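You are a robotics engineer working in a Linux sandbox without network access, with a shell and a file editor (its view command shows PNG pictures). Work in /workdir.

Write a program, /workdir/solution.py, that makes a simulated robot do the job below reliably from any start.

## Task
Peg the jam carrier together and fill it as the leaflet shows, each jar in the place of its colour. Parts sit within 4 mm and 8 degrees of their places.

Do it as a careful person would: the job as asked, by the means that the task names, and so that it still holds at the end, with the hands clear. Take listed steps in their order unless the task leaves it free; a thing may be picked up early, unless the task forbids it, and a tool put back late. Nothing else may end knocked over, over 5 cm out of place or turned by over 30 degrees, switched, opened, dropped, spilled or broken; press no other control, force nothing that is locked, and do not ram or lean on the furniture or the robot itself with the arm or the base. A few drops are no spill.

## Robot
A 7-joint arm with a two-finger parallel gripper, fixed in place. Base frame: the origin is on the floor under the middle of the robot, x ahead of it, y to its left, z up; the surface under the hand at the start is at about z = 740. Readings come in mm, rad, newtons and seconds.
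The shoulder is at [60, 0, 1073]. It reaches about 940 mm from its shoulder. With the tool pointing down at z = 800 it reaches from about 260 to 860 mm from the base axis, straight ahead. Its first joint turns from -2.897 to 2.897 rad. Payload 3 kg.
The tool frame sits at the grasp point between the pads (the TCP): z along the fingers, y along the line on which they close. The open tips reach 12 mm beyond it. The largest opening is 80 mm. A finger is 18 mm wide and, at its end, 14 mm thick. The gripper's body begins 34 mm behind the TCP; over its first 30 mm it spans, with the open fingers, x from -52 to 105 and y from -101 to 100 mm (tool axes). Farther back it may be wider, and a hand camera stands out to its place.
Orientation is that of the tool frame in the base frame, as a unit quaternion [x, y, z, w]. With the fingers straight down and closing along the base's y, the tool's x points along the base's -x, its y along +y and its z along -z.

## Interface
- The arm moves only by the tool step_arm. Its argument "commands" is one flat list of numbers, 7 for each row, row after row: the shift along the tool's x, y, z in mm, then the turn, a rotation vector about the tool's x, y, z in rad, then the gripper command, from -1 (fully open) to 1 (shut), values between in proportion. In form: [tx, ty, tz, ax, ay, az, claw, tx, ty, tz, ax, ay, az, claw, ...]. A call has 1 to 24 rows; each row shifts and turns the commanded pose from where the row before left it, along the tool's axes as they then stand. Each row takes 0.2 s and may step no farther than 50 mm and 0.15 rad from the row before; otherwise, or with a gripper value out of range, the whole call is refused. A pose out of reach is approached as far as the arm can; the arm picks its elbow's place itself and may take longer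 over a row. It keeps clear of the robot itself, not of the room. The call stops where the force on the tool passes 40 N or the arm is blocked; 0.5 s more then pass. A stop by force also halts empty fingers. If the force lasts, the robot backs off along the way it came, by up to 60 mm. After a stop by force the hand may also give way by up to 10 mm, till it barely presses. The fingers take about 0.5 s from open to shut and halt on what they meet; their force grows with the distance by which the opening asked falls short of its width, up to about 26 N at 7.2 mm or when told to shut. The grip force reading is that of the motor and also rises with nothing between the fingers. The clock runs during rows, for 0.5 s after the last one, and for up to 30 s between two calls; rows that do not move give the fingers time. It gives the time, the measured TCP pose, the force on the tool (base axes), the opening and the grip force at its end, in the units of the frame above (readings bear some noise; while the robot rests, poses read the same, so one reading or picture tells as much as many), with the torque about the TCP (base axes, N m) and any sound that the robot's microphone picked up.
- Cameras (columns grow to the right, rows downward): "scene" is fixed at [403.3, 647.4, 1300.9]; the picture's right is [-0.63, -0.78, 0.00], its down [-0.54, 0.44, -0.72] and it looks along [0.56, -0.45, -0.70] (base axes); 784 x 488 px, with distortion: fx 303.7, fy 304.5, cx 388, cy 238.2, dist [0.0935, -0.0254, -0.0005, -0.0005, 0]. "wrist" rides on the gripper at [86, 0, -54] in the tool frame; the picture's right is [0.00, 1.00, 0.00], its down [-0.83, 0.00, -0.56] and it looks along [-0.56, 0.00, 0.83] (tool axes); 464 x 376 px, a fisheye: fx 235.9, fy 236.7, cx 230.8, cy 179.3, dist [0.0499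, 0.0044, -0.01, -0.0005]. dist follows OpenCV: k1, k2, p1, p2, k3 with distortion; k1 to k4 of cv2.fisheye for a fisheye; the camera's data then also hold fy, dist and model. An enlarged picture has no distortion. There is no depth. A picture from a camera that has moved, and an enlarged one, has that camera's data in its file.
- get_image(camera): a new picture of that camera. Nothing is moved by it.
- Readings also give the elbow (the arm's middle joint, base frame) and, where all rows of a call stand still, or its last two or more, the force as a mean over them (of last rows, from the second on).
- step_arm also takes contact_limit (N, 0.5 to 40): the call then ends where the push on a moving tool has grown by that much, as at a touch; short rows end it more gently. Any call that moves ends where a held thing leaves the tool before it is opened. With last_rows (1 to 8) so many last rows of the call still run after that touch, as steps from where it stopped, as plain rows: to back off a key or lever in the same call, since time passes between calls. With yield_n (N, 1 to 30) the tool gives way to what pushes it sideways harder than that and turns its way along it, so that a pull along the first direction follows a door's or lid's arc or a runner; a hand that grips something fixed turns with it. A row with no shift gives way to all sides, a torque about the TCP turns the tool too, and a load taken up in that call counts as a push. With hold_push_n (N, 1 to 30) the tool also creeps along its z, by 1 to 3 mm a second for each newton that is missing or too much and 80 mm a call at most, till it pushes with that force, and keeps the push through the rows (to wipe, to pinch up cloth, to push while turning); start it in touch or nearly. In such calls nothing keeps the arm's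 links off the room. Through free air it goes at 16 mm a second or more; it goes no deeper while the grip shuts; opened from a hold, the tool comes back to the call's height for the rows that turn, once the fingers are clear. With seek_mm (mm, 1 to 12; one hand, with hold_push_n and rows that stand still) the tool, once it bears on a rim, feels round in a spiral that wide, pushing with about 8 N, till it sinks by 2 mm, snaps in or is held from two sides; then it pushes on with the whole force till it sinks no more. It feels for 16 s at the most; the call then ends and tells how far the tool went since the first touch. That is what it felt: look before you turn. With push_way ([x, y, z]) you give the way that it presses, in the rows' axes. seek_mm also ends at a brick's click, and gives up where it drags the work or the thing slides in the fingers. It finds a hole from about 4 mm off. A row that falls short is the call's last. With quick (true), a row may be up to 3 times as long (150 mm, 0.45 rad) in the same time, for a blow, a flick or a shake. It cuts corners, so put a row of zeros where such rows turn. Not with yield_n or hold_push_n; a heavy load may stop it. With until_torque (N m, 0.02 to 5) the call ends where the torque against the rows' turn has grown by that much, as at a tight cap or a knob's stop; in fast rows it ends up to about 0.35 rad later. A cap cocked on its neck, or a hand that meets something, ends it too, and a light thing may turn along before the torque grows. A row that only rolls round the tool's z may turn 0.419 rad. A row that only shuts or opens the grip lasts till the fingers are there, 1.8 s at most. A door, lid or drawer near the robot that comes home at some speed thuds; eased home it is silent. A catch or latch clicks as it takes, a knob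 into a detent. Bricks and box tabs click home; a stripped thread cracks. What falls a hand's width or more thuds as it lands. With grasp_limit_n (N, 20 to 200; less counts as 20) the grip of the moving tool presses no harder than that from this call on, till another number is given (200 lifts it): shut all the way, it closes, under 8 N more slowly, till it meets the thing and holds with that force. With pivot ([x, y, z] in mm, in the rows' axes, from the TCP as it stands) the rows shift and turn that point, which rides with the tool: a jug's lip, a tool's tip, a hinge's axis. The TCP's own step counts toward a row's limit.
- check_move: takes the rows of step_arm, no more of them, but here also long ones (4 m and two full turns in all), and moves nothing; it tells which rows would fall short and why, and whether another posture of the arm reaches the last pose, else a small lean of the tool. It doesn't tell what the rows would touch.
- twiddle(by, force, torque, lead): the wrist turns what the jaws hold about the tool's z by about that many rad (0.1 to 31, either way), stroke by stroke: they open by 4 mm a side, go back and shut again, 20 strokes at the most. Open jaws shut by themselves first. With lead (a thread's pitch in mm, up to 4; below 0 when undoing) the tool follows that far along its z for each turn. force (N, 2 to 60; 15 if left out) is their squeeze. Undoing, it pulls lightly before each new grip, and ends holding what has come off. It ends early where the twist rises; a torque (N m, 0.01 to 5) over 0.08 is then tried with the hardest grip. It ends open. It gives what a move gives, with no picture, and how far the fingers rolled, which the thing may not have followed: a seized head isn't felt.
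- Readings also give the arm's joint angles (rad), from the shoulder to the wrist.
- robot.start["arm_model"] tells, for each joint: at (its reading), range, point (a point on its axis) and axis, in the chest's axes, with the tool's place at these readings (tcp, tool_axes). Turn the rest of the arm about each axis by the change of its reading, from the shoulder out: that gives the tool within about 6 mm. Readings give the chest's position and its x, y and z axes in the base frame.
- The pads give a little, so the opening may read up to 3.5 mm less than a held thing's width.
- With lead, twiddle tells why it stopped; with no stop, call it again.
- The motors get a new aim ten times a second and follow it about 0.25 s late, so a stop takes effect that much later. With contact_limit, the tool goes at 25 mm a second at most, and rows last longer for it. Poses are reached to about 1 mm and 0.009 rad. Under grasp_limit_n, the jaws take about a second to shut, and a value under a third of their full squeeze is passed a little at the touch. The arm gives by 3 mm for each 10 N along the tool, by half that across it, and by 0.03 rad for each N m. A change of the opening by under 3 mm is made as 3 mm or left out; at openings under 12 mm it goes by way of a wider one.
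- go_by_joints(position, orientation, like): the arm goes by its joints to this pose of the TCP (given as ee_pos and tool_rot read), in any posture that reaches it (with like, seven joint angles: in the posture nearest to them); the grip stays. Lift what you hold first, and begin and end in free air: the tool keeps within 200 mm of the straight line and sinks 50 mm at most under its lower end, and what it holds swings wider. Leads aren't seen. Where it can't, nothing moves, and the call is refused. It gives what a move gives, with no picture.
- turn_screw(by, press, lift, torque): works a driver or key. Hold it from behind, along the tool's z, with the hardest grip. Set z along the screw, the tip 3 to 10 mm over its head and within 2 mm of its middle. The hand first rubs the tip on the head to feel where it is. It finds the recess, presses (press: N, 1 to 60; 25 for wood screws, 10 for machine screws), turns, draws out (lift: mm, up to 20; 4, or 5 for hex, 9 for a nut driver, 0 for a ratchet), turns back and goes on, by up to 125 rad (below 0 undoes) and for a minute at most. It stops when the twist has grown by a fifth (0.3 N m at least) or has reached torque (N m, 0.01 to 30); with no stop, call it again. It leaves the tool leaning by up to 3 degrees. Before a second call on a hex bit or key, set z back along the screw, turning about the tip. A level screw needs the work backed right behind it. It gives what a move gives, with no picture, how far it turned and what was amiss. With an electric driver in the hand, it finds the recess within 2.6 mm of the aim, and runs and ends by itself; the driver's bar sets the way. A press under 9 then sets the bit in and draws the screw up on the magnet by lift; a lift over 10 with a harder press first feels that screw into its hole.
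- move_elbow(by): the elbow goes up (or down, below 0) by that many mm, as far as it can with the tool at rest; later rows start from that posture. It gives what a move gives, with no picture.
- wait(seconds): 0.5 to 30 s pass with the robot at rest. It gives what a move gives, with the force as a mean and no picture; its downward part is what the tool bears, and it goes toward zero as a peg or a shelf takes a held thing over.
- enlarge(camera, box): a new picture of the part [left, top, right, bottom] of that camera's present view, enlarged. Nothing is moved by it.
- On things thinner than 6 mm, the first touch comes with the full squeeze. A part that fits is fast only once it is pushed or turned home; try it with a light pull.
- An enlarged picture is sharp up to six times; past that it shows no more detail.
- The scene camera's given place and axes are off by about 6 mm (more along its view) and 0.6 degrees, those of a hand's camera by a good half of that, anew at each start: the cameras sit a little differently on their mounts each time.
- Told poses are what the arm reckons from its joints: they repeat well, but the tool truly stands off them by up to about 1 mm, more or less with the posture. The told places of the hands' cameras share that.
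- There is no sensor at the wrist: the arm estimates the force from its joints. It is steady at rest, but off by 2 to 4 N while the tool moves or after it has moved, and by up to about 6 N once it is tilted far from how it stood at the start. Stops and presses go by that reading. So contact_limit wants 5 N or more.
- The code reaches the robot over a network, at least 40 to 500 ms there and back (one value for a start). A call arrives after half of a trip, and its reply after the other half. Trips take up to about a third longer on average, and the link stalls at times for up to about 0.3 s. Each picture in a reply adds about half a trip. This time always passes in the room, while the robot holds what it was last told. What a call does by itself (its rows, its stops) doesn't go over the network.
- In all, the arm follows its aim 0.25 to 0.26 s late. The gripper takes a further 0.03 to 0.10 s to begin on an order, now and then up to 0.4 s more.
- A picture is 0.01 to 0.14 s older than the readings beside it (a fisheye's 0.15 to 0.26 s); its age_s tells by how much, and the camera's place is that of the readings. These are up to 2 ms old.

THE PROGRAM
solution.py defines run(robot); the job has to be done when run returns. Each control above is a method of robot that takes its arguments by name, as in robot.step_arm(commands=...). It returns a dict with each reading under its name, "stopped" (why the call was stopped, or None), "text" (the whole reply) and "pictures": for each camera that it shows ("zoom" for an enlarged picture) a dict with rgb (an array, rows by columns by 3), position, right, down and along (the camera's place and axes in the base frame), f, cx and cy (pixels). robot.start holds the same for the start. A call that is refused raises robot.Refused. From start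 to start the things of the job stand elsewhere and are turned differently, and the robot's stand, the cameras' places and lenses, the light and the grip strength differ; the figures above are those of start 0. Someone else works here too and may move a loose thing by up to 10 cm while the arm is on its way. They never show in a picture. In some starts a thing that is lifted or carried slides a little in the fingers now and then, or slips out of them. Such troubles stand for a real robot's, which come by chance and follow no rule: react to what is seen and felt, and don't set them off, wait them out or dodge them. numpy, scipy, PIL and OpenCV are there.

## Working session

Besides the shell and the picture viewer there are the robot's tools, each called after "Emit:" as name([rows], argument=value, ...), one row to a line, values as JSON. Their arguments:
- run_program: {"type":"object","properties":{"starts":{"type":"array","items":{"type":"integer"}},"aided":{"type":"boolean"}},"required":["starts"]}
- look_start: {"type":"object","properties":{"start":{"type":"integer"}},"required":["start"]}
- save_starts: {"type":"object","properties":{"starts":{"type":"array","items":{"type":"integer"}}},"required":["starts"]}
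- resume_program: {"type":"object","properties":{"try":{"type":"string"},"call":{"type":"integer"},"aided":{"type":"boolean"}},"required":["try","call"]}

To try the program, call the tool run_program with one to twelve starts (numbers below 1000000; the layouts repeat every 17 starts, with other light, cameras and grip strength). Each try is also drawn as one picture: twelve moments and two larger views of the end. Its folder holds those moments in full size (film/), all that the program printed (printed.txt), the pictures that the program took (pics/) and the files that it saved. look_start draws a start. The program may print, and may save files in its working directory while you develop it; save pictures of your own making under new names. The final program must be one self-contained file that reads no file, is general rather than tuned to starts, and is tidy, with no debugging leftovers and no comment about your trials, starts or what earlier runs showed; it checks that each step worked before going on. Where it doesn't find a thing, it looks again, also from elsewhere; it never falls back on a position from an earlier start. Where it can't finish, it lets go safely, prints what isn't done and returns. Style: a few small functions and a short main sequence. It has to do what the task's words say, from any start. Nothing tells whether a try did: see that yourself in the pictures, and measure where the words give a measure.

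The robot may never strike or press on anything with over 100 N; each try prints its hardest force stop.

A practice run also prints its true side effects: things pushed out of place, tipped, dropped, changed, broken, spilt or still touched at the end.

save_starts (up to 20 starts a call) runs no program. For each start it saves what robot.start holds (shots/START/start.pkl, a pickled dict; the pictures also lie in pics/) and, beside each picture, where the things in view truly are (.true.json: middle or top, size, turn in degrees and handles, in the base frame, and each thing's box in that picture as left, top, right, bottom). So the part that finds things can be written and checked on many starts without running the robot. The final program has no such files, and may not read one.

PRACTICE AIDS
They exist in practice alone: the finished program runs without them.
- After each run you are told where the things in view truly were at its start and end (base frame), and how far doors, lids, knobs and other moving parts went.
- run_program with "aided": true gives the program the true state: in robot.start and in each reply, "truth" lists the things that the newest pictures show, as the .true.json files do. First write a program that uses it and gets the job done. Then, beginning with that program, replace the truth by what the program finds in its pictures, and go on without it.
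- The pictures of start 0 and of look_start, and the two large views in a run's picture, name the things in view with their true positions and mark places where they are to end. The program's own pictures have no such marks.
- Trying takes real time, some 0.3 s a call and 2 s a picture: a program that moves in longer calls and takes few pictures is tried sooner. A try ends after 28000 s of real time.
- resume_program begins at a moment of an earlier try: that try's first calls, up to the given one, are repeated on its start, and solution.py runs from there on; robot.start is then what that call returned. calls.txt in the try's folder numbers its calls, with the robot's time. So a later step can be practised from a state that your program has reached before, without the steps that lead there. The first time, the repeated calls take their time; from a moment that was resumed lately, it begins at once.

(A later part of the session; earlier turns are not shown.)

```bash
cd /workdir/dev; cat p1_geom.py p2_view.py
```

```text
"""Pegs the jam carrier together and fills it, in the order of the leaflet.

Parts are found and measured by fitting their edges in pictures of the wrist camera.
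Lengths are in mm, angles in rad; a pose is a 4 x 4 matrix in the base frame.
"""
from collections import namedtuple
from contextlib import suppress
from itertools import islice, product
from types import SimpleNamespace

import cv2
import numpy as np
from scipy.ndimage import gaussian_filter1d
from scipy.spatial import ConvexHull, KDTree
from scipy.spatial.transform import Rotation

TABLE = 740.0
X, Y, Z = np.eye(3)
rad = np.radians
inv = np.linalg.inv
norm = np.linalg.norm


# ---------------------------------------------------------------- poses

def pose(place=(0, 0, 0), axes=np.eye(3)):
    matrix = np.eye(4)
    matrix[:3, :3], matrix[:3, 3] = axes, place
    return matrix


def shift(x=0.0, y=0.0, z=0.0):
    return pose((x, y, z))


def turn(vector):
    return pose(axes=Rotation.from_rotvec(vector).as_matrix())


DOWN = pose(axes=np.diag([-1.0, 1.0, -1.0]))
QUARTER = turn(Z * np.pi / 2)


def on_table(x, y, yaw=0.0):
    return shift(x, y, TABLE) @ turn(Z * yaw)


def spins(count):
    return [turn(Z * 2 * np.pi * k / count) for k in range(count)]


def apply(matrix, points):
    return np.asarray(points, float) @ matrix[:3, :3].T + matrix[:3, 3]


def unit(vectors):
    return vectors / (norm(vectors, axis=-1, keepdims=True) + 1e-12)


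def rotvec(matrix):
    return Rotation.from_matrix(matrix[:3, :3]).as_rotvec()


def wrap(angle):
    return (angle + np.pi) % (2 * np.pi) - np.pi


def bearing(vector):
    return np.arctan2(vector[1], vector[0])


def heading(angle):
    return np.array([np.cos(angle), np.sin(angle), 0.0])


def blend(a, b, share):
    """The pose that lies that share of the way from a to b."""
    axes = (a @ turn(rotvec(inv(a) @ b) * share))[:3, :3]
    return pose(a[:3, 3] + (b - a)[:3, 3] * share, axes)


# ---------------------------------------------------------------- shapes

def loft(axis, start, first, end, second):
    """A convex piece between two rectangles (low, high, low, high) that lie across an axis."""
    return np.array([np.insert([rect[i], rect[j]], axis, level)
                     for level, rect in ((start, np.float64(first)), (end, np.float64(second)))
                     for i, j in ((0, 2), (1, 2), (1, 3), (0, 3))])


def box(x0, x1, y0, y1, z0, z1):
    return loft(2, z0, (x0, x1, y0, y1), z1, (x0, x1, y0, y1))


def mirrored(pieces, axis):
    return pieces + [piece * (1 - 2 * np.eye(3)[axis]) for piece in pieces]


def tongue(start, y, half, z):
    """A chamfered tenon with a peg hole, as on the trough and at the ends of the handle."""
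    low, high, top = y - half, y + half, z + 12
    return [box(start, 114.5, low, high, z, top), box(130.5, 142.5, low, high, z, top),
            box(114.5, 130.5, low, y - 4.5, z, top), box(114.5, 130.5, y + 4.5, high, z, top),
            loft(0, 142.5, (low, high, z, top), 146, (low + 2, high - 2, z + 1.8, top - 1.8))]


class Shape:
    """A union of convex pieces, with points along its edges and over its faces."""
    EDGES = ((0, 1), (1, 2), (2, 3), (3, 0), (4, 5), (5, 6), (6, 7), (7, 4),
             (0, 4), (1, 5), (2, 6), (3, 7))
    FACES = np.array([(0, 1, 2, 3), (4, 5, 6, 7), (0, 1, 5, 4), (1, 2, 6, 5), (2, 3, 7, 6), (3, 0, 4, 7)])

    def __init__(self, pieces, step=3.0, mesh=5.0, samples=None):
        self.pieces = np.array(pieces)
        self.corners = self.pieces.reshape(-1, 3)
        self.bounds = np.array([self.corners.min(0), self.corners.max(0)])
        self.middle = self.bounds.mean(0)
        self.radius = norm(self.corners - self.middle, axis=1).max()
        faces = self.pieces[:, self.FACES]
        normals = unit(np.cross(faces[:, :, 2] - faces[:, :, 0], faces[:, :, 3] - faces[:, :, 1]))
        outward = faces.mean(2) - self.pieces.mean(1)[:, None]
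        self.normals = normals * np.sign((normals * outward).sum(-1))[..., None]
        self.offsets = (self.normals * faces.mean(2)).sum(-1)
        self.points, self.tangents, self.skin = samples or (*self.edge_points(step), self.face_points(mesh))

    def edge_points(self, step):
        points, tangents = [], []
        for piece, (i, j) in product(self.pieces, self.EDGES):
            length = norm(piece[j] - piece[i])
            count = int(min(length, 20 + length / 3) / step + 0.4)
            points += [piece[i] + (piece[j] - piece[i]) * (k + 0.5) / count for k in range(count)]
            tangents += [unit(piece[j] - piece[i])] * count
        points, tangents = np.array(points), np.array(tangents)
        across = unit(np.cross(tangents, (0.31, 0.57, 0.76)))
        angles = (np.arange(24)[:, None, None] + 0.37) * np.pi / 12
        ring = points + 0.2 * (across * np.cos(angles) + np.cross(tangents, across) * np.sin(angles))
        solid = (self.depth(ring) < 0).sum(0)
        real = (solid != 12) & (solid < 23)
        return points[real], tangents[real]

    def face_points(self, mesh):
        points = []
        for a, b, c, d in self.pieces[:, self.FACES].reshape(-1, 4, 3):
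            u = np.linspace(0, 1, int(norm(b - a) / mesh) + 2)[:, None, None]
            v = np.linspace(0, 1, int(norm(d - a) / mesh) + 2)[None, :, None]
            points += list(((a + (b - a) * u) * (1 - v) + (d + (c - d) * u) * v).reshape(-1, 3))
        points = np.array(points)[self.depth(np.array(points)) > -1]
        return points[np.unique(np.round(points / (0.6 * mesh)), axis=0, return_index=True)[1]]

    def edges(self, eye):
        """The points that may show as edges from an eye, and their directions."""
        return self.points, self.tangents

    def heights(self, points):
        flat = points @ self.normals.reshape(-1, 3).T
        return flat.reshape(points.shape[:-1] + self.offsets.shape) - self.offsets

    def depth(self, points):
        """How far, at least, points lie outside the shape; below zero inside."""
        return self.heights(points).max(-1).min(-1)

    def hides(self, points, eye):
        """Whether the shape lies between each point and the eye."""
        near = self.heights(points) + 0.05
        slope = self.heights(eye) + 0.05 - near
        cut = -near / np.where(abs(slope) < 1e-9, 1e-9, slope)
        enter = np.where(slope <= -1e-9, cut, 0).max(-1)
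        leave = np.where(slope > -1e-9, cut, 1).min(-1)
        return (np.maximum(enter, 0) < np.minimum(leave, 1)).any(-1)


def joined(members):
    """One shape made of several (shape, pose) pairs."""
    pieces, *samples = map(np.concatenate, zip(*[
        (apply(place, shape.pieces), apply(place, shape.points), shape.tangents @ place[:3, :3].T,
         apply(place, shape.skin)) for shape, place in members]))
    return Shape(pieces, samples=samples)


def trough_shape():
    quarter = tongue(102, 45, 13, 12) + [box(38.6, 102, 67, 71, 24, 60)]
    side = mirrored(quarter, 0) + [box(-102, 102, 71, 77, 0, 60), box(-31.4, 31.4, 67, 71, 24, 60)]
    return Shape(mirrored(side, 1) + [box(-102, 102, -71, 71, 12, 24)])


def board_shape():
    strips = [(-77, 77, 0, 11.4), (-31.4, 31.4, 11.4, 24.6), (58.6, 77, 11.4, 24.6), (-77, -58.6, 11.4, 24.6),
              (-77, 77, 24.6, 60), (-21, 21, 100, 131.4), (11.6, 21, 131.4, 144.6),
              (-21, -11.6, 131.4, 144.6), (-21, 21, 144.6, 162)]
    return Shape([box(-6, 6, *strip) for strip in strips] + [loft(2, 60, (-6, 6, -40, 40), 100, (-6, 6, -21, 21))])


class Jar(Shape):
    """Eight-sided to keep clear of; round to look at, with a lid's two rims, a soft foot and straight sides."""
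    RIM = np.array([heading(angle) for angle in np.arange(96) * np.pi / 48])
    SIDE = [(27.2, z) for z in np.arange(7, 45, 2.0)] + [(25.1, z) for z in np.arange(55, 65, 2.0)]

    def __init__(self):
        super().__init__([apply(turn(Z * (k + 0.5) * np.pi / 4), box(-r, r, -0.414 * r, 0.414 * r, low, high))
                          for r, low, high in ((25, 0, 52), (22.9, 52, 65.8)) for k in range(4)])
        self.points, self.tangents = self.edges(1e4 * (X + Z))

    def edges(self, eye):
        rim, around, ring = self.RIM, np.cross(Z, self.RIM), self.RIM * 23.3 + 4.4 * Z
        outward = unit(np.cross(around, ring - eye))
        foot = ring + 4 * outward * np.sign((outward * (rim - Z)).sum(1))[:, None]
        sides = [heading(bearing(eye) + way * np.arccos(r / max(r, norm(eye[:2])))) * r + z * Z
                 for r, z in self.SIDE for way in (1, -1)]
        return (np.vstack([rim * 25 + 66 * Z, rim * 25.1 + 53.5 * Z, foot, sides]),
                np.vstack([around, around, around, [Z] * len(sides)]))


TROUGH = trough_shape()
BOARD = board_shape()
JAR = Jar()
HANDLE = Shape(mirrored(tongue(0, 0, 11, 0), 0), 2.0)
SHORT = Shape(mirrored([box(-3, 3, 3.5, 70.4, 18, 36)], 1) + [box(-3, 3, -70.4, 70.4, 0, 18)], 2.0)
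LONG = Shape(mirrored([box(-3, 3, 38.5, 101, 0, 18)], 1)
             + [box(-3, 3, -31.5, 31.5, 0, 18), box(-3, 3, -101, 101, 18, 36)], 2.0)
PEG = Shape([box(-7, 7, -7, 7, 22.4, 52.1), box(-7.2, 7.2, -3.9, 3.9, 6, 22.4),
             loft(2, 0, (-4.8, 4.8, -2.1, 2.1), 6, (-7.2, 7.2, -3.9, 3.9))], 1.5, 4.0)
TABLETOP = Shape([box(-651, 651, -358, 358, -30, 0)], 5.0, 200.0)
RACK = Shape([box(-104, 104, -110, 110, 0, 16)], 3.0, 10.0)
BLOCK = Shape([box(-62, 62, -44, 44, 0, 26)], 3.0, 8.0)
LEAFLET = Shape([loft(2, 0, (-210, 210, 0, 192), 266, (-210, 210, 152, 155))], 4.0, 14.0)
PALM = Shape([box(-21, 21, -101, 101, -105, -34)], 20.0, 20.0)
HAND = Shape([*PALM.pieces, box(-32, 32, -32, 32, -110, -84),
              box(-52, -20, -18, 18, -85, -43), box(73, 112, -16, 16, -86, -46),
              loft(0, 30, (-7, 7, -106, -90), 85, (-7, 7, -84, -68)),
              box(-46, 46, -46, 90, -135, -105), box(-56, 56, -56, 56, -290, -135)], 20.0, 20.0)
FINGER = Shape([box(-9, 9, 0, 14, -10, 11), loft(2, -10, (-10, 10, 3, 16), -22, (-10.5, 10.5, 12, 27)),
                box(-10.5, 10.5, 12, 27, -34, -22)], 3.0, 20.0)


def hand_parts(tool, opening):
    """The shapes and poses of the gripper's body and fingers."""
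    return [(HAND, tool)] + [(FINGER, tool @ turn(Z * side) @ shift(y=opening / 2)) for side in (0, np.pi)]


# ---------------------------------------------------------------- parts and the leaflet's steps

def pinch(x, z, lean=0, flip=0):
    """A grip that closes along y, the hand leaning toward +x; unflipped, its camera is toward -x."""
    return shift(x, 0, z) @ turn(Y * rad(lean)) @ DOWN @ turn(Z * np.pi * flip)


def edge_pinch(half, z, lean, flip=0):
    """A leaning pinch whose fingers end just short of the far face of a part so thick."""
    return pinch(9 * np.cos(rad(lean)) + 11 * np.sin(rad(lean)) - half + 1.3, z, lean, flip)


def low_pinch(x, floor, lean, flip=0):
    """A leaning pinch whose fingers end just above a level."""
    return pinch(x, floor + 9 * np.sin(rad(lean)) + 11 * np.cos(rad(lean)) + 1.5, lean, flip)


def tipped(shape, axis):
    """How a shape lies on the table after a quarter turn about one of its level axes."""
    over = turn(axis * np.pi / 2)
    return shift(*-apply(over, shape.middle)[:2], -apply(over, shape.corners)[:, 2].min()) @ over


def righting_grips(half):
    """Grips by which a divider that lies flat is stood on its end, and from there on its foot."""
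    flat = pose((0, 0, 18), np.column_stack([Y, Z, X]))
    return ([Grip(flat @ low_pinch(half - 20, -3, lean, flip), 36, 4) for lean, flip in product((0, 25, 35), FLIPS)]
            + [Grip(QUARTER @ pinch(half - 16, 25, 45), 6, 4)])


def around(size, first=X, second=Y):
    return [shift(*size * way) for way in (first, -first, second, -second)]


Grip = namedtuple("Grip", "pose width cost")
GAPE = 13.0
FLIPS = (0, 1)
REACHES = [Grip(spin @ low_pinch(3 * np.sin(rad(lean)), 0, lean, flip), -GAPE, lean / 40)
           for spin, lean, flip in product(spins(12), (0, 20, 45), FLIPS)]


class Kind:
    """What a sort of thing looks like and how it is handled.

    Turns leave it looking the same; rests are its ways to lie on the table, the handiest first;
    the route is the poses, relative to its seat, through which it goes in;
    probes are the small offsets with which it feels for an opening that it has missed;
    play is how far, along each axis, it can lie off its seat.
    """

    def __init__(self, name, shape, turns=2, tips=(), grips=(), route=(), probes=(), play=(0.5, 0.5, 8)):
        self.name, self.shape, self.grips = name, shape, grips
        self.route, self.probes, self.play = [*route, pose()], probes, np.array(play)
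        self.turns, self.rests = spins(turns), [pose()] + [tipped(shape, axis) for axis in tips]


TROUGHS = Kind(
    "trough", TROUGH, turns=1,
    grips=[Grip(shift(y=y) @ pinch(0, 40, 0, flip), 10, 0) for y, flip in product((-72, 72), FLIPS)])
BOARDS = Kind(
    "end board", BOARD, tips=[Y],
    grips=[Grip(pinch(0, 151), 42, 0), Grip(edge_pinch(6, 148, 45, 1), 42, 4), Grip(edge_pinch(6, 148, 68), 42, 5),
           Grip(edge_pinch(6, 112, 90), 42, 6)],
    route=[shift(48, 0, 176), shift(48, 0, 0.4), shift(30, 0, 0.4)], probes=around(2, Y, Z)[:3], play=(8, 0.5, 0.5))
PEGS = Kind(
    "peg", PEG, tips=[X, Y],
    grips=[Grip(spin @ edge_pinch(7.3, 39, lean, flip), 14.6, lean / 40 + 0.4 * (1 - flip))
           for spin in spins(4)[:2] for lean, flip in [*product((0, 20, 30, 41, 90), FLIPS), (55, 0), (68, 0)]]
    + [Grip(spin @ pinch(0, 39, lean), 20, 3) for spin, lean in product(spins(8)[1:4:2], (20, 35, 50))],
    route=[shift(20, 0, 90), shift(20, 0, 26), shift(0.5, 0, 25), shift(z=13)], probes=around(2.2))
SHORTS = Kind(
    "short divider", SHORT, tips=[X, Y],
    grips=[Grip(QUARTER @ pinch(53, 29, 0, flip), 6, flip / 2) for flip in FLIPS] + righting_grips(70.4),
    route=[shift(z=150), shift(z=39), shift(z=24)], probes=around(1))
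LONGS = Kind(
    "long divider", LONG, tips=[X, Y], grips=[Grip(QUARTER @ pinch(22, 29), 6, 0)] + righting_grips(101),
    route=[shift(z=150) @ turn(Z * 0.5), shift(z=41) @ turn(Z * 0.4), shift(z=39), shift(z=20), shift(z=8)],
    probes=around(1))
JARS = Kind(
    "jar", JAR, turns=24, tips=[Y],
    grips=[Grip(pinch(0, 54 if lean else 51, lean), 54, abs(lean) / 15) for lean in (0, 15, -15, 30, -30, 45, -45, 60)]
    + [Grip(shift(8) @ pinch(0, 30, 90, flip), 54, 5) for flip in FLIPS],
    route=[shift(z=100), shift(z=40)], probes=around(3.5), play=(8, 8, 0.5))
HANDLES = Kind(
    "handle", HANDLE, tips=[X],
    grips=[Grip(low_pinch(130, 0, 7, 1), 22, 0)]
    + [Grip(low_pinch(x, 0.6, lean, flip), 22, lean / 30) for x in (70, 0)
       for lean, flip in ((0, 0), (0, 1), (15, 0), (30, 0), (45, 0))]
    + [Grip(shift(z=6) @ turn(X * -np.pi / 2) @ low_pinch(x, -7, lean), 12, 3) for x, lean in product((0, 70), (0, 25))],
    route=[shift(272, 0, 45), shift(265), shift(248), shift(140), shift(49), shift(19)], play=(8, 0.5, 0.5),
    probes=[shift(70, 0, 6) @ turn(axis / 60) @ shift(-70, 0, -6) for axis in (Y, -Y, Z, -Z, 2 * Y, -2 * Y)])
RACKS, BLOCKS, LEAFLETS = Kind("rack", RACK), Kind("peg block", BLOCK), Kind("leaflet", LEAFLET)
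LOOSE = (PEGS, JARS, HANDLES)
RACKED = [(kind, shift(x, 0, 5)) for kind, x in
          ((BOARDS, -83.5), (BOARDS, -41.5), (SHORTS, 2), (SHORTS, 42), (LONGS, 82))]
FULL_RACK = joined([(RACK, pose())] + [(kind.shape, slot) for kind, slot in RACKED])

# Each step is a kind of part, its colour, and the ways in which it may sit in the trough's frame.
ENDS = spins(2)
STEPS = ([(BOARDS, "", [end @ shift(108)]) for end in ENDS]
         + [(PEGS, "", [end @ shift(122.5, y, 2.6)]) for end in ENDS for y in (-45, 45)]
         + [(SHORTS, "", [shift(x, 0, 24) @ end for end in ENDS]) for x in (-35, 35)]
         + [(LONGS, "", [shift(z=24) @ QUARTER @ end for end in ENDS])]
         + [(JARS, colour, [shift(x, y, 24) @ spin for spin in JARS.turns])
            for colour, x in (("red", -70), ("purple", 70), ("orange", 0)) for y in (35, -35)]
         + [(HANDLES, "", [end @ shift(z=132) for end in ENDS])]
         + [(PEGS, "", [end @ shift(122.5, 0, 122.3)]) for end in ENDS])
FINISHED = joined([(TROUGH, pose())] + [(kind.shape, seats[0]) for kind, _, seats in STEPS])
FOOTING = Shape([box(-164, 164, -79, 79, 0, 60)], 50.0, 50.0)
ELBOW_ROOM = Shape([*FOOTING.pieces, box(-220, 220, -64, 64, 30, 90), box(-265, 265, -64, 64, 46, 90),
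                    box(-180, 180, -148, 148, 64, 200)], 50.0, 10.0)


class Thing:
    def __init__(self, kind, place, shape=None):
        self.kind, self.pose, self.shape = kind, place, shape or kind.shape
        self.colour, self.lost = "", False

    @property
    def middle(self):
        return apply(self.pose, self.shape.middle)


# ---------------------------------------------------------------- pictures

class View:
    """An enlarged wrist picture, with the tool's pose at the time."""

    def __init__(self, picture, tool, opening, mount):
        self.rgb = picture["rgb"]
        self.tones = np.sqrt(self.rgb.astype(np.float32) * 255)
        self.f, self.centre = picture["f"], np.array([picture["cx"], picture["cy"]])
        self.size = np.array(self.rgb.shape[1::-1])
        self.told, self.mount = told_pose(picture), mount
        self.tool, self.hand = tool, [(PALM, tool)] + hand_parts(tool, opening)[1:]

    @property
    def camera(self):
        return self.told @ self.mount.pose

    def project(self, points):
        local = apply(inv(self.camera), points)
        return self.centre + self.f * local[..., :2] / np.maximum(local[..., 2:], 1)

    def rays(self, pixels):
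        flat = (np.asarray(pixels, float) - self.centre) / self.f
        return unit(np.insert(flat, 2, 1, axis=-1) @ self.camera[:3, :3].T)

    def at_height(self, pixels, height):
        rays, eye = self.rays(pixels), self.camera[:3, 3]
        return eye + rays * (TABLE + height - eye[2]) / np.minimum(rays[..., 2:], -0.05)

    def pixel_mm(self, point):
        return apply(inv(self.camera), point)[2] / self.f

    def shows(self, points, blockers=(), border=4):
        """Which of the points lie in the picture with nothing known in front of them."""
        pixels, eye = self.project(points), self.camera[:3, 3]
        free = ((pixels > border) & (pixels < self.size - 1 - border)).all(-1)
        for shape, place in list(blockers) + self.hand:
            to_middle, ways = apply(place, shape.middle) - eye, unit(points - eye)
            near = free & (norm(np.cross(ways, to_middle), axis=1) < shape.radius)
            if near.any():
                free[near] = ~shape.hides(apply(inv(place), points[near]), apply(inv(place), eye))
        return free

    def outline(self, shape, place, blockers=(), most=5000):
        """The visible edge points of a shape, their pixels and the normals there."""
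        points, tangents = shape.edges(apply(inv(place), self.camera[:3, 3]))
        thin = slice(None, None, len(points) // (2 * most) + 1)
        points, tangents = apply(place, points[thin]), tangents[thin] @ place[:3, :3].T
        seen = self.shows(points, [(shape, place), *blockers]) & (points[:, 2] > TABLE - 3)
        points, pixels = points[seen], self.project(points[seen])
        along = self.project(points + 0.1 * tangents[seen]) - pixels
        return points, pixels, unit(along)[:, ::-1] * (1, -1)

    def sample(self, image, pixels):
        grid = np.float32(pixels).reshape(len(pixels), -1, 2)
        values = cv2.remap(image, grid, None, cv2.INTER_LINEAR, borderMode=cv2.BORDER_REPLICATE)
        return values.reshape(pixels.shape[:-1] + image.shape[2:])

    def without(self, things):
        """Which pixels show neither the hand nor any of the things."""
        free = np.ones(self.size[::-1], np.uint8)
        for shape, place in self.hand + [(thing.shape, thing.pose) for thing in things]:
            for piece in self.project(apply(place, shape.pieces)):
                cv2.fillConvexPoly(free, cv2.convexHull(np.int32(np.round(piece))), 0)
        return cv2.erode(free, np.ones((5, 5)), borderValue=0)

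    def nearest_edges(self, pixels, normals, reach):
        """For each pixel: the offset along its normal to the likeliest edge, and that edge's strength."""
        steps = np.arange(-reach - 2, reach + 2.01, 0.5)
        along = (normals[:, ::-1] * (1, -1))[:, None, None] * np.array([-2, -1, 0, 1, 2])[:, None]
        grid = pixels[:, None, None] + steps[:, None, None] * normals[:, None, None] + along
        profile = self.sample(self.tones, grid).mean(2)
        slope = 2 * norm(gaussian_filter1d(profile, 1.4, axis=1, order=1), axis=-1)
        inner = slope[:, 1:-1]
        peaks = (inner >= slope[:, :-2]) & (inner > slope[:, 2:]) & (abs(steps[1:-1]) <= reach)
        merit = peaks * np.minimum(inner, 20) * np.exp(-0.85 * (steps[1:-1] / reach) ** 2)
        best, rows = merit.argmax(1) + 1, np.arange(len(pixels))
        before, peak, after = (slope[rows, best + k] for k in (-1, 0, 1))
        fine = np.clip(0.25 * (before - after) / np.minimum(before - 2 * peak + after, -1e-6), -0.5, 0.5)
        return steps[best] + fine, peak * (merit.max(1) > 0)


def edge_maps(tones, spread):
    """For eight directions, how edge-like each pixel is across that direction (0 to 1), spread by some pixels."""
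    smooth = cv2.GaussianBlur(tones, (0, 0), 0.9)
    gx, gy = cv2.Sobel(smooth, -1, 1, 0) / 8, cv2.Sobel(smooth, -1, 0, 1) / 8
    xx, xy, yy = (np.einsum("ijk,ijk->ij", a, b) for a, b in ((gx, gx), (gx, gy), (gy, gy)))
    slopes = [np.sqrt(abs(c * c * xx + 2 * c * s * xy + s * s * yy))
              for c, s, _ in np.float32([heading(k * np.pi / 8) for k in range(8)])]
    levels = [np.maximum(0, slopes[k] - 1.5 * slopes[k - 4]) ** 2 for k in range(8)]
    return np.array([cv2.dilate(cv2.GaussianBlur(level / (level + 12), (0, 0), 0.7), np.ones((2 * spread + 1,) * 2))
                     for level in levels])


def sector(normals):
    return np.round(bearing(normals.T) * 8 / np.pi).astype(int) % 8


def told_pose(picture):
    axes = np.column_stack([picture["right"], picture["down"], picture["along"]])
    return pose(picture["position"], Rotation.from_matrix(axes).as_matrix())


def edge_planes(view, shape, place, blockers, reach, offset=0.0):
    """Pairs visible edge points with planes through the camera and the picture's edges."""
    points, pixels, normals = view.outline(shape, place, blockers)
    if len(points) < 4:
        return np.zeros((0, 3)), np.zeros((0, 3)), np.zeros(0), np.zeros(0)
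    scale = view.pixel_mm(points.mean(0))
    steps, strength = view.nearest_edges(pixels + offset, normals, max(1.5, reach / scale))
    found = pixels + offset + normals * steps[:, None]
    planes = unit(np.cross(view.rays(found), view.rays(found + normals[:, ::-1] * (1, -1))))
    misses = ((points - view.camera[:3, 3]) * planes).sum(1)
    return points, planes, misses, np.clip((strength - 2) / 6, 0, 1)


def levers(points, planes, frame):
    """How the misses change as the points shift along, and turn about, the axes of a frame."""
    axes = frame[:3, :3]
    return np.hstack([planes @ axes, np.cross(points - frame[:3, 3], planes) @ axes])


def robust_step(jacobian, misses, weights, scale, spread, so_far):
    """A least-squares step that ignores outliers and keeps the total within a prior spread."""
    prior, step = (1.0 / np.asarray(spread, float)) ** 2, np.zeros(len(spread))
    for widen in (4, 2, 1, 1, 1):
        trust = weights / (1 + ((misses + jacobian @ step) / (scale * widen)) ** 2)
        weighted = jacobian.T * trust
        step = -np.linalg.solve(weighted @ jacobian + np.diag(prior), weighted @ misses + prior * so_far)
    return step


def nudge(step):
    return shift(*step[:3]) @ turn(step[3:6])


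STANDING = (20, 20, 1e-3, 1e-5, 1e-5, 0.3)


def fit(shape, place, views, blockers=(), spread=STANDING, frame=None, reaches=(3, 2, 1.2, 0.8)):
    """Refines a pose; the spread tells how freely it may move in the frame's axes.

    Returns the pose and the share of its visible edges that the pictures bear out.
    """
    frame = pose(place[:3, 3]) if frame is None else frame
    start, total = place, np.zeros(6)
    for reach in reaches:
        points, planes, misses, weights = map(np.concatenate, zip(
            *[edge_planes(view, shape, place, blockers, reach) for view in views]))
        if len(points) < 12:
            return start, 0.0
        jacobian = levers(points, planes, frame)
        step = robust_step(jacobian, misses, weights, reach / 4, spread, total)
        total += step
        place = frame @ nudge(total) @ inv(frame) @ start
    tolerance = max(0.8, 0.8 * views[0].pixel_mm(place[:3, 3]))
    return place, weights[abs(misses + jacobian @ step) < tolerance].sum() / max(len(points), 40)


def slides(radius, step, first=X, second=Y):
    """Shifts on a grid within a disc."""
    line = np.arange(-(radius // step), radius // step + 1) * step
    return np.array([a * first + b * second for a in line for b in line if np.hypot(a, b) <= radius])


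def search(shape, guesses, views, moves, step, blockers=(), most=200):
    """Tries each guessed pose with each shift; returns each guess at its best shift, best first."""
    scores, counts = np.zeros((len(guesses), len(moves))), np.full(len(guesses), 10)
    for view in views:
        maps = None
        for k, guess in enumerate(guesses):
            points, _, normals = view.outline(shape, guess, blockers, most)
            if len(points) < 8:
                continue
            if maps is None:
                maps = edge_maps(view.tones, int(np.clip(step / view.pixel_mm(points.mean(0)) / 2 + 0.3, 0, 8)))
            pixels = np.clip(view.project(points + moves[:, None]) + 0.5, 0, view.size - 1).astype(int)
            scores[k] += maps[sector(normals), pixels[..., 1], pixels[..., 0]].sum(1)
            counts[k] += len(points)
    return [shift(*moves[scores[k].argmax()]) @ guesses[k] for k in np.argsort(-scores.max(1) / counts)]


def yawed(place, angles):
    """The pose turned on the spot about the vertical, by each of the angles."""
    spot = pose(place[:3, 3])
    return [spot @ turn(Z * angle) @ inv(spot) @ place for angle in angles]


def calibrate(mount, shape, place, views):
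    """Finds how the wrist camera truly sits, from pictures of one standing shape; returns that shape's pose."""
    spread, total, start = (4, 4, 4, 0.008, 0.008, 0.008) + STANDING, np.zeros(12), place
    frame, error = pose(start[:3, 3]), mount.pose
    for slide, reach in ((16, 2), (6, 2), (0, 2), (0, 1.5), (0, 1), (0, 0.8)):
        rows = []
        for view in views:
            offset = 0.0
            if slide:
                rough = search(shape, [place], [view], slides(slide, 1.0), 1.0)[0]
                offset = view.project(apply(rough, shape.middle)) - view.project(apply(place, shape.middle))
            points, planes, misses, weights = edge_planes(view, shape, place, (), reach, offset)
            jacobian = np.hstack([-levers(points, planes, view.camera), levers(points, planes, frame)])
            rows.append((jacobian, misses, weights / 4))
        total += robust_step(*map(np.concatenate, zip(*rows)), reach / (1.5 if slide else 4), spread, total)
        mount.pose, place = error @ nudge(total[:6]), frame @ nudge(total[6:]) @ inv(frame) @ start
    return place
```

```bash
cd /workdir/dev; cat p3_arm.py p4_cell.py p5_find.py
```

```text
# ---------------------------------------------------------------- the arm

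FOREARM = 64.0
SWING = 2.25  # the first joint stays this side of the camera post


class Trouble(Exception):
    """A step did not go as planned."""


def tool_pose(reading):
    return pose(reading["ee_pos"], Rotation.from_quat(reading["tool_rot"]).as_matrix())


class Kinematics:
    """The arm's joint model, to tell beforehand which poses it reaches well."""

    def __init__(self, start):
        model = start["arm_model"]
        chest = pose(start["chest position"], np.transpose(start["chest axes"]))
        self.at, self.limits = np.array(model["at"]), np.array(model["range"]).T
        self.limits[:, 0] = np.clip(self.limits[:, 0], -SWING, SWING)
        self.points, self.axes = apply(chest, model["point"]), unit(np.array(model["axis"]) @ chest[:3, :3].T)
        self.tool, self.shoulder = tool_pose(start), self.points[0]

    def forward(self, joints):
        """Tool poses for rows of joint angles, with each joint's point and axis."""
        motion, points, axes = np.tile(np.eye(4), (len(joints), 1, 1)), [], []
        for point, axis, angles in zip(self.points, self.axes, (joints - self.at).T):
            points.append(motion[:, :3, :3] @ point + motion[:, :3, 3])
            axes.append(motion[:, :3, :3] @ axis)
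            hinge = np.tile(np.eye(4), (len(joints), 1, 1))
            hinge[:, :3, :3] = Rotation.from_rotvec(angles[:, None] * axis).as_matrix()
            hinge[:, :3, 3] = point - hinge[:, :3, :3] @ point
            motion = motion @ hinge
        return motion @ self.tool, np.stack(points, 1), np.stack(axes, 1)

    def solve(self, tools, like=None):
        """Elbow-up joint angles for tool poses, and the strain of each: 0 is easy, inf is out of reach."""
        tools = np.array(tools)
        joints = np.tile([0, 0.2, 0, 2.0, 0, 1.0, 0] if like is None else like, (len(tools), 1))
        if like is None:
            joints[:, 0] = bearing((tools[:, :3, 3] - 200 * tools[:, :3, 2] - self.shoulder).T)
            twist = np.arctan2(-tools[:, 1, 0] - tools[:, 0, 1], tools[:, 1, 1] - tools[:, 0, 0])
            middle = self.limits[:, 6].mean()
            joints[:, 6] = middle + wrap(joints[:, 0] - twist - middle)
        for _ in range(25):
            reached, points, axes = self.forward(joints)
            error = np.hstack([(tools - reached)[:, :3, 3] / 300, Rotation.from_matrix(
                tools[:, :3, :3] @ reached[:, :3, :3].transpose(0, 2, 1)).as_rotvec()])
            columns = np.concatenate([np.cross(axes, reached[:, None, :3, 3] - points) / 300, axes], -1)
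            stiffness = np.diag([1, 1, 30, 1, 1, 1, 1]) * 0.002
            pull = columns @ error[..., None] - (0.004 * joints * np.eye(7)[2])[..., None]
            step = np.linalg.solve(columns @ columns.transpose(0, 2, 1) + stiffness, pull)[..., 0]
            joints = np.clip(joints + np.clip(step, -0.4, 0.4), *self.limits)
        room = np.minimum(joints - self.limits[0], self.limits[1] - joints)
        room[:, 3] = np.minimum(room[:, 3] + 0.06, joints[:, 3] - 0.5)
        strain = (np.clip(1 - room / 0.45, 0, 1) ** 2).sum(1) + 0.1 * joints[:, 4] ** 2
        return joints, np.where((norm(error, axis=1) < 0.006) & (room.min(1) > 0.08), strain, np.inf)

    def forearm(self, joints):
        """Centres of balls, FOREARM in radius, that hold the wrist and the forearm."""
        _, points, axes = self.forward(joints)
        wrist, across, back = points[:, 5], axes[:, 5], unit(points[:, 3] - points[:, 5])
        return np.stack([wrist + side * across + along * back
                         for side, along in product((-60, 0, 60), (0, 80, 170, 260))], 1)


class Arm:
    """Moves the tool along straight lines, keeps track of its aim and takes wrist pictures."""

    def __init__(self, robot):
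        self.robot, self.reading = robot, robot.start
        self.kinematics = Kinematics(robot.start)
        self.aim, self.opening = self.tool, 80.0
        self.lens = robot.start["pictures"]["wrist"]
        self.frame = np.array(self.lens["rgb"].shape[1::-1])
        self.camera = inv(self.tool) @ told_pose(self.lens)
        self.mount = SimpleNamespace(pose=pose())

    @property
    def tool(self):
        return tool_pose(self.reading)

    @property
    def width(self):
        return self.reading["grip_width"]

    @property
    def joints(self):
        return np.array(self.reading["joint angles"])

    def follow(self, poses, pace=30.0, swing=0.12, **options):
        """Runs through poses, at most so many mm and rad a row; returns why it stopped, or None."""
        rows, here, claw = [], self.aim, 1 - self.opening / 40
        for goal in poses:
            count = int(max(norm((goal - here)[:3, 3]) / pace, norm(rotvec(inv(here) @ goal)) / swing)) + 1
            for way in [blend(here, goal, (k + 1) / count) for k in range(count)]:
                step, here = inv(here) @ way, way
                rows.append((way, [*step[:3, 3], *rotvec(step), claw]))
        for first in range(0, len(rows), 24):
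            batch = rows[first:first + 24]
            self.reading = self.robot.step_arm(commands=[float(n) for _, row in batch for n in row], **options)
            self.aim = batch[-1][0]
            if self.reading["stopped"] or norm((self.aim - self.tool)[:3, 3]) > 12:
                self.aim = self.tool
                return self.reading["stopped"] or "it fell short"
        return None

    def go(self, *poses, **options):
        stopped = self.follow(poses, **options)
        if stopped:
            raise Trouble(f"the arm stopped: {stopped}")

    def lower(self, goal):
        """Goes slowly to a pose among the things, ready to stop at a touch."""
        self.go(goal, pace=10, contact_limit=14)

    def swing(self, goal, joints):
        """Goes by the joints to a pose in free air, in stages if it is far round."""
        stages = np.linspace(self.joints, joints, int(abs(joints - self.joints)[:6].max() / 0.9) + 2)[1:]
        for tool, like in zip([*self.kinematics.forward(stages)[0][:-1], goal], stages):
            quaternion = Rotation.from_matrix(tool[:3, :3]).as_quat()
            try:
                self.reading = self.robot.go_by_joints(
                    position=tool[:3, 3].tolist(), orientation=quaternion.tolist(), like=like.tolist())
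            except self.robot.Refused:
                self.go(*self.kinematics.forward(np.linspace(self.joints, like, 10))[0][1:-1], tool)
            self.aim = self.tool if self.reading["stopped"] else tool
            if self.reading["stopped"]:
                raise Trouble(f"the arm stopped: {self.reading['stopped']}")

    def jaws(self, opening, **options):
        self.opening = float(np.clip(opening, 0, 80))
        self.follow([self.aim], **options)
        return self.width

    def rest(self):
        self.reading = self.robot.wait(seconds=0.5)
        return np.array(self.reading["wrist_force"])

    def picture(self, points=None, margin=10):
        """An enlarged wrist picture that holds the points, as far as the lens allows, or the widest one."""
        self.rest()
        local = np.array([X, Y, -X, -Y]) if points is None else apply(inv(self.tool @ self.camera), points)
        angle = np.arctan2(norm(local[:, :2], axis=1), local[:, 2])[:, None]
        pixels = unit(local[:, :2]) * angle * (1 + self.lens["dist"][0] * angle ** 2) * self.lens["f"]
        pixels += (self.lens["cx"], self.lens["cy"])
        low, high = np.clip([pixels.min(0) - margin, pixels.max(0) + margin], 2, self.frame - 2)
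        half = np.clip(max(high - low) / 2, 36, 170)
        middle = np.clip((low + high) / 2, half + 2, self.frame - half - 2)
        part = [int(n) for n in (*middle - half, *middle + half)]
        picture = self.robot.enlarge(camera="wrist", box=part)["pictures"]["zoom"]
        return View(picture, self.tool, self.width, self.mount)


# ---------------------------------------------------------------- moving among the things

def gaps(shape, places, things, far=30.0):
    """For each pose of the shape and each thing: the distance between them, up to far."""
    result, backs = np.full((len(places), len(things)), far), inv(places)
    middles, low, high = places[:, :3, :3] @ shape.middle + places[:, :3, 3], *shape.bounds
    for j, thing in enumerate(things):
        points = apply(thing.pose, thing.shape.skin)
        apart = np.maximum(points.min(0) - middles, middles - points.max(0)).max(1)
        for i in np.flatnonzero(apart < shape.radius + far):
            local = apply(backs[i], points)
            near = local[((local > low - far) & (local < high + far)).all(1)]
            if len(near):
                result[i, j] = min(far, shape.depth(near).min())
        inside = thing.shape.depth(apply(inv(thing.pose), middles)) < 0
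        result[inside, j] = -far
    return result


def apart(shape, a, b):
    """How far any corner of a shape is apart between two poses."""
    return norm(apply(a, shape.corners) - apply(b, shape.corners), axis=1).max()


def above_table(shape, places):
    return (places[:, 2, :3] @ shape.corners.T).min(1) + places[:, 2, 3] - TABLE


class Cell:
    """The arm together with what is known of the things on the table."""

    def __init__(self, robot):
        self.arm = Arm(robot)
        self.things, self.seated, self.trail = [], [], []
        self.facing, self.sweeps = None, 0
        self.carrier = self.site = self.outline = None
        self.held = self.pinch = self.grip = self.origin = None
        self.latest, self.shunned = None, []

    def all(self, kind):
        return [thing for thing in self.things if thing.kind is kind]

    def holds(self):
        return self.held is not None and self.arm.width > 2

    def others(self, *leave_out):
        return [thing for thing in self.things if thing not in leave_out and not thing.lost]

    def blockers(self, *leave_out):
        if self.held:
            self.held.pose = self.arm.tool @ inv(self.grip)
        return [(thing.shape, thing.pose) for thing in self.others(*leave_out)]

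    def overhang(self, points, places):
        """For each pose: how far points that it carries reach over the outline of the safe table."""
        spots = np.array([apply(place, points)[:, :2] for place in places])
        return (spots @ self.outline[:, :2].T + self.outline[:, 2]).max((1, 2))

    def room(self, tools, joints, opening, things, far=30.0):
        """For each tool pose: how far the arm stays from each thing and, last, from the table."""
        parts = [(shape, tools @ place) for shape, place in hand_parts(pose(), opening)]
        result = np.min([np.column_stack([gaps(*part, things, far), above_table(*part)]) for part in parts], 0)
        balls = self.arm.kinematics.forearm(joints)
        for j, thing in enumerate(things):
            if balls[..., 2].min() < apply(thing.pose, thing.shape.corners)[:, 2].max() + FOREARM + far:
                reach = KDTree(apply(thing.pose, thing.shape.skin)).query(balls, distance_upper_bound=100)[0]
                result[:, j] = np.minimum(result[:, j], reach.min(1) - FOREARM)
        result[:, -1] = np.minimum(result[:, -1], balls[..., 2].min(1) - FOREARM - TABLE - 10)
        return result

    def is_clear(self, joints, margin):
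        """Whether the arm and its load pass through rows of joint angles, well over the table."""
        tools, things = self.arm.kinematics.forward(joints)[0], self.others(self.held)
        if self.held:
            places = tools @ inv(self.grip)
            if min(above_table(self.held.shape, places).min() - 55,
                   gaps(self.held.shape, places, things).min(initial=30)) < margin:
                return False
        room = self.room(tools, joints, self.arm.width, things)
        return min(room.min(), room[:, -1].min() - 55) > margin

    def cross(self, goal):
        """Goes up, across at the lowest clear height and down to a pose; returns whether there was such a way."""
        arm, solve = self.arm, self.arm.kinematics.solve
        levels = min(arm.aim[2, 3], goal[2, 3]) + np.arange(0, 400, 20)
        starts, ends = (np.array([shift(z=max(0, level - tool[2, 3])) @ tool for level in levels])
                        for tool in (arm.aim, goal))
        (firsts, rising), (lasts, sinking) = solve(starts, arm.joints), solve(ends, solve([goal])[0][0])
        rising[starts[:, 2, 3] == arm.aim[2, 3]] = 0
        for margin, k in product((22, 10), np.flatnonzero(rising + sinking < np.inf)):
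            stretch = abs(lasts[k] - firsts[k]) @ (700, 600, 400, 450, 250, 300, 200)
            if self.is_clear(np.linspace(firsts[k], lasts[k], int(stretch / 30) + 2), min(margin, 4 + stretch / 10)):
                if starts[k, 2, 3] > arm.aim[2, 3]:
                    arm.go(starts[k])
                arm.swing(ends[k], lasts[k])
                if ends[k, 2, 3] > goal[2, 3]:
                    arm.lower(goal)
                return True
        return False

    def travel(self, goal):
        """Goes to a pose in free air: directly, or by way of a high pose near the robot."""
        arm, shoulder = self.arm, self.arm.kinematics.shoulder
        if apart(PALM, arm.aim, goal) < 15:
            return arm.lower(goal)
        detour = on_table(*shoulder[:2], bearing(goal[:3, 3] + arm.aim[:3, 3] - 2 * shoulder)) @ shift(450, 0, 380) @ DOWN
        if not (self.cross(goal) or self.cross(detour) and self.cross(goal)):
            raise Trouble("there is no clear way")

    def look_at(self, point, distance, headings=np.arange(12) * np.pi / 6, slants=(34, 20, 48), subject=None):
        """Brings the camera to face a point from a clear pose that is easy to reach."""
        arm = self.arm
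        cameras = np.array([shift(*point) @ turn(Z * way) @ turn(Y * -rad(slant)) @ DOWN @ QUARTER
                            @ shift(z=-distance) for way, slant in product(headings, slants)])
        tools = cameras @ inv(arm.camera)
        joints, costs = arm.kinematics.solve(tools)
        costs += 0.4 * (np.arange(len(tools)) % len(slants)) + 0.15 * norm(joints - arm.joints, axis=1)
        costs[self.room(tools, joints, arm.width, self.others(self.held)).min(1) < 22] = np.inf
        if subject:
            points = apply(subject.pose, subject.shape.corners)
            for thing, k in product(self.others(self.held, subject), np.flatnonzero(costs < np.inf)):
                back = inv(thing.pose)
                costs[k] += 4 * thing.shape.hides(apply(back, points), apply(back, cameras[k, :3, 3])).mean()
        if costs.min() == np.inf:
            raise Trouble("there is no place to look from")
        self.travel(tools[costs.argmin()])


# ---------------------------------------------------------------- finding things

class Chart:
    """Several pictures flattened onto level planes, to scan a stretch of table for shapes."""
    STEP = 4

    def __init__(self, views, centre, radius):
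        self.views, line = views, np.arange(-radius, radius, self.STEP / 2, dtype=np.float32)
        self.grid = np.dstack([*np.meshgrid(centre[0] + line, centre[1] + line), np.zeros((len(line),) * 2)])
        self.flat = {}

    def flattened(self, height):
        """For each picture: the pixels on a level, with eight edge maps and a map of dark spots."""
        if height not in self.flat:
            self.flat[height] = []
            for view in self.views:
                pixels = np.float32(view.project(self.grid + (TABLE + height) * Z))
                maps = edge_maps(view.sample(view.tones, pixels), 1)[:, ::2, ::2]
                pixels = pixels[::2, ::2].copy()
                dark = cv2.GaussianBlur(view.sample(darkness(view), pixels), (0, 0), 1.0)
                self.flat[height].append((pixels, np.float16([*maps, dark])))
        return self.flat[height]

    def layer(self, height, masks):
        total, count = 0.1, 0.4
        for view, mask, (pixels, maps) in zip(self.views, masks, self.flattened(height)):
            free = np.float32(view.sample(mask, pixels))
            total, count = total + maps * free, count + free
        return np.pad(total / count, ((0, 0), (60, 60), (60, 60)))

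    def scan(self, shape, rest, known, count):
        """Scores and poses of the likeliest places for a shape that lies so, where no known thing is."""
        points, tangents = landmarks(shape, rest)
        masks = [view.without([thing for thing in known if thing.shape is not LEAFLET]) for view in self.views]
        layers = {height: self.layer(height, masks) for height in np.unique(points[:, 2])}
        size = len(self.grid) // 2
        best, angles = np.zeros((2, size, size), np.float32)
        for yaw in np.arange(0, 2 * np.pi, self.STEP / max(norm(points[:, :2], axis=1).max(), 0.1)):
            cells = np.round(apply(turn(Z * yaw), points) / self.STEP).astype(int) + 60
            maps = np.where(tangents.any(1), sector(apply(turn(Z * (yaw + np.pi / 2)), tangents)), 8)
            score = np.zeros_like(best)
            for (x, y, _), height, k in zip(cells, points[:, 2], maps):
                score += layers[height][k, y:y + size, x:x + size] / len(points)
            angles[score > best], best = yaw, np.maximum(best, score)
        peaks = np.argwhere((best == cv2.dilate(best, np.ones((7, 7)))) & (best > 0.3))
        found = []
        for y, x in peaks[np.argsort(-best[tuple(peaks.T)])]:
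            place = on_table(*self.grid[2 * y, 2 * x, :2], angles[y, x]) @ rest
            middle = apply(place, shape.middle)
            if len(found) < count and norm(middle[:2]) < 1020 and all(
                    thing.shape.depth(apply(inv(thing.pose), middle)) > 3 for thing in known):
                found.append((best[y, x], place))
        return found


def darkness(view):
    """How much darker each brown pixel is than its surroundings (0 to 1)."""
    red, green, _ = np.log(cv2.GaussianBlur(np.float32(view.rgb), (0, 0), 0.8) + 4).transpose(2, 0, 1)
    disc = cv2.getStructuringElement(cv2.MORPH_ELLIPSE, (25, 25))
    return np.clip(cv2.morphologyEx(green, cv2.MORPH_BLACKHAT, disc) / 0.7, 0, 1) * (red - green > 0.25)


def landmarks(shape, rest, most=100):
    """Points to scan for, with their edge's direction: level edges that show from above, or a peg's dark core."""
    if shape is PEG:
        points, tangents = apply(rest, np.outer([10, 22, 34, 46], Z)), np.zeros((4, 3))
    else:
        eye = apply(inv(rest), 1e6 * Z)
        points, tangents = shape.edges(eye)
        seen = ~shape.hides(points + 0.3 * unit(eye), eye) if shape is not JAR else points[:, 2] > 60 * rest[2, 2]
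        points, tangents = apply(rest, points), tangents @ rest[:3, :3].T
        keep = np.flatnonzero(seen & (abs(tangents[:, 2]) < 0.6) & (points[:, 2] > (20 if shape is JAR else 4)))
        keep = keep[::len(keep) // most + 1]
        points, tangents = points[keep], tangents[keep]
    points[:, 2] = np.round(points[:, 2] / 6) * 6
    return points, tangents
```

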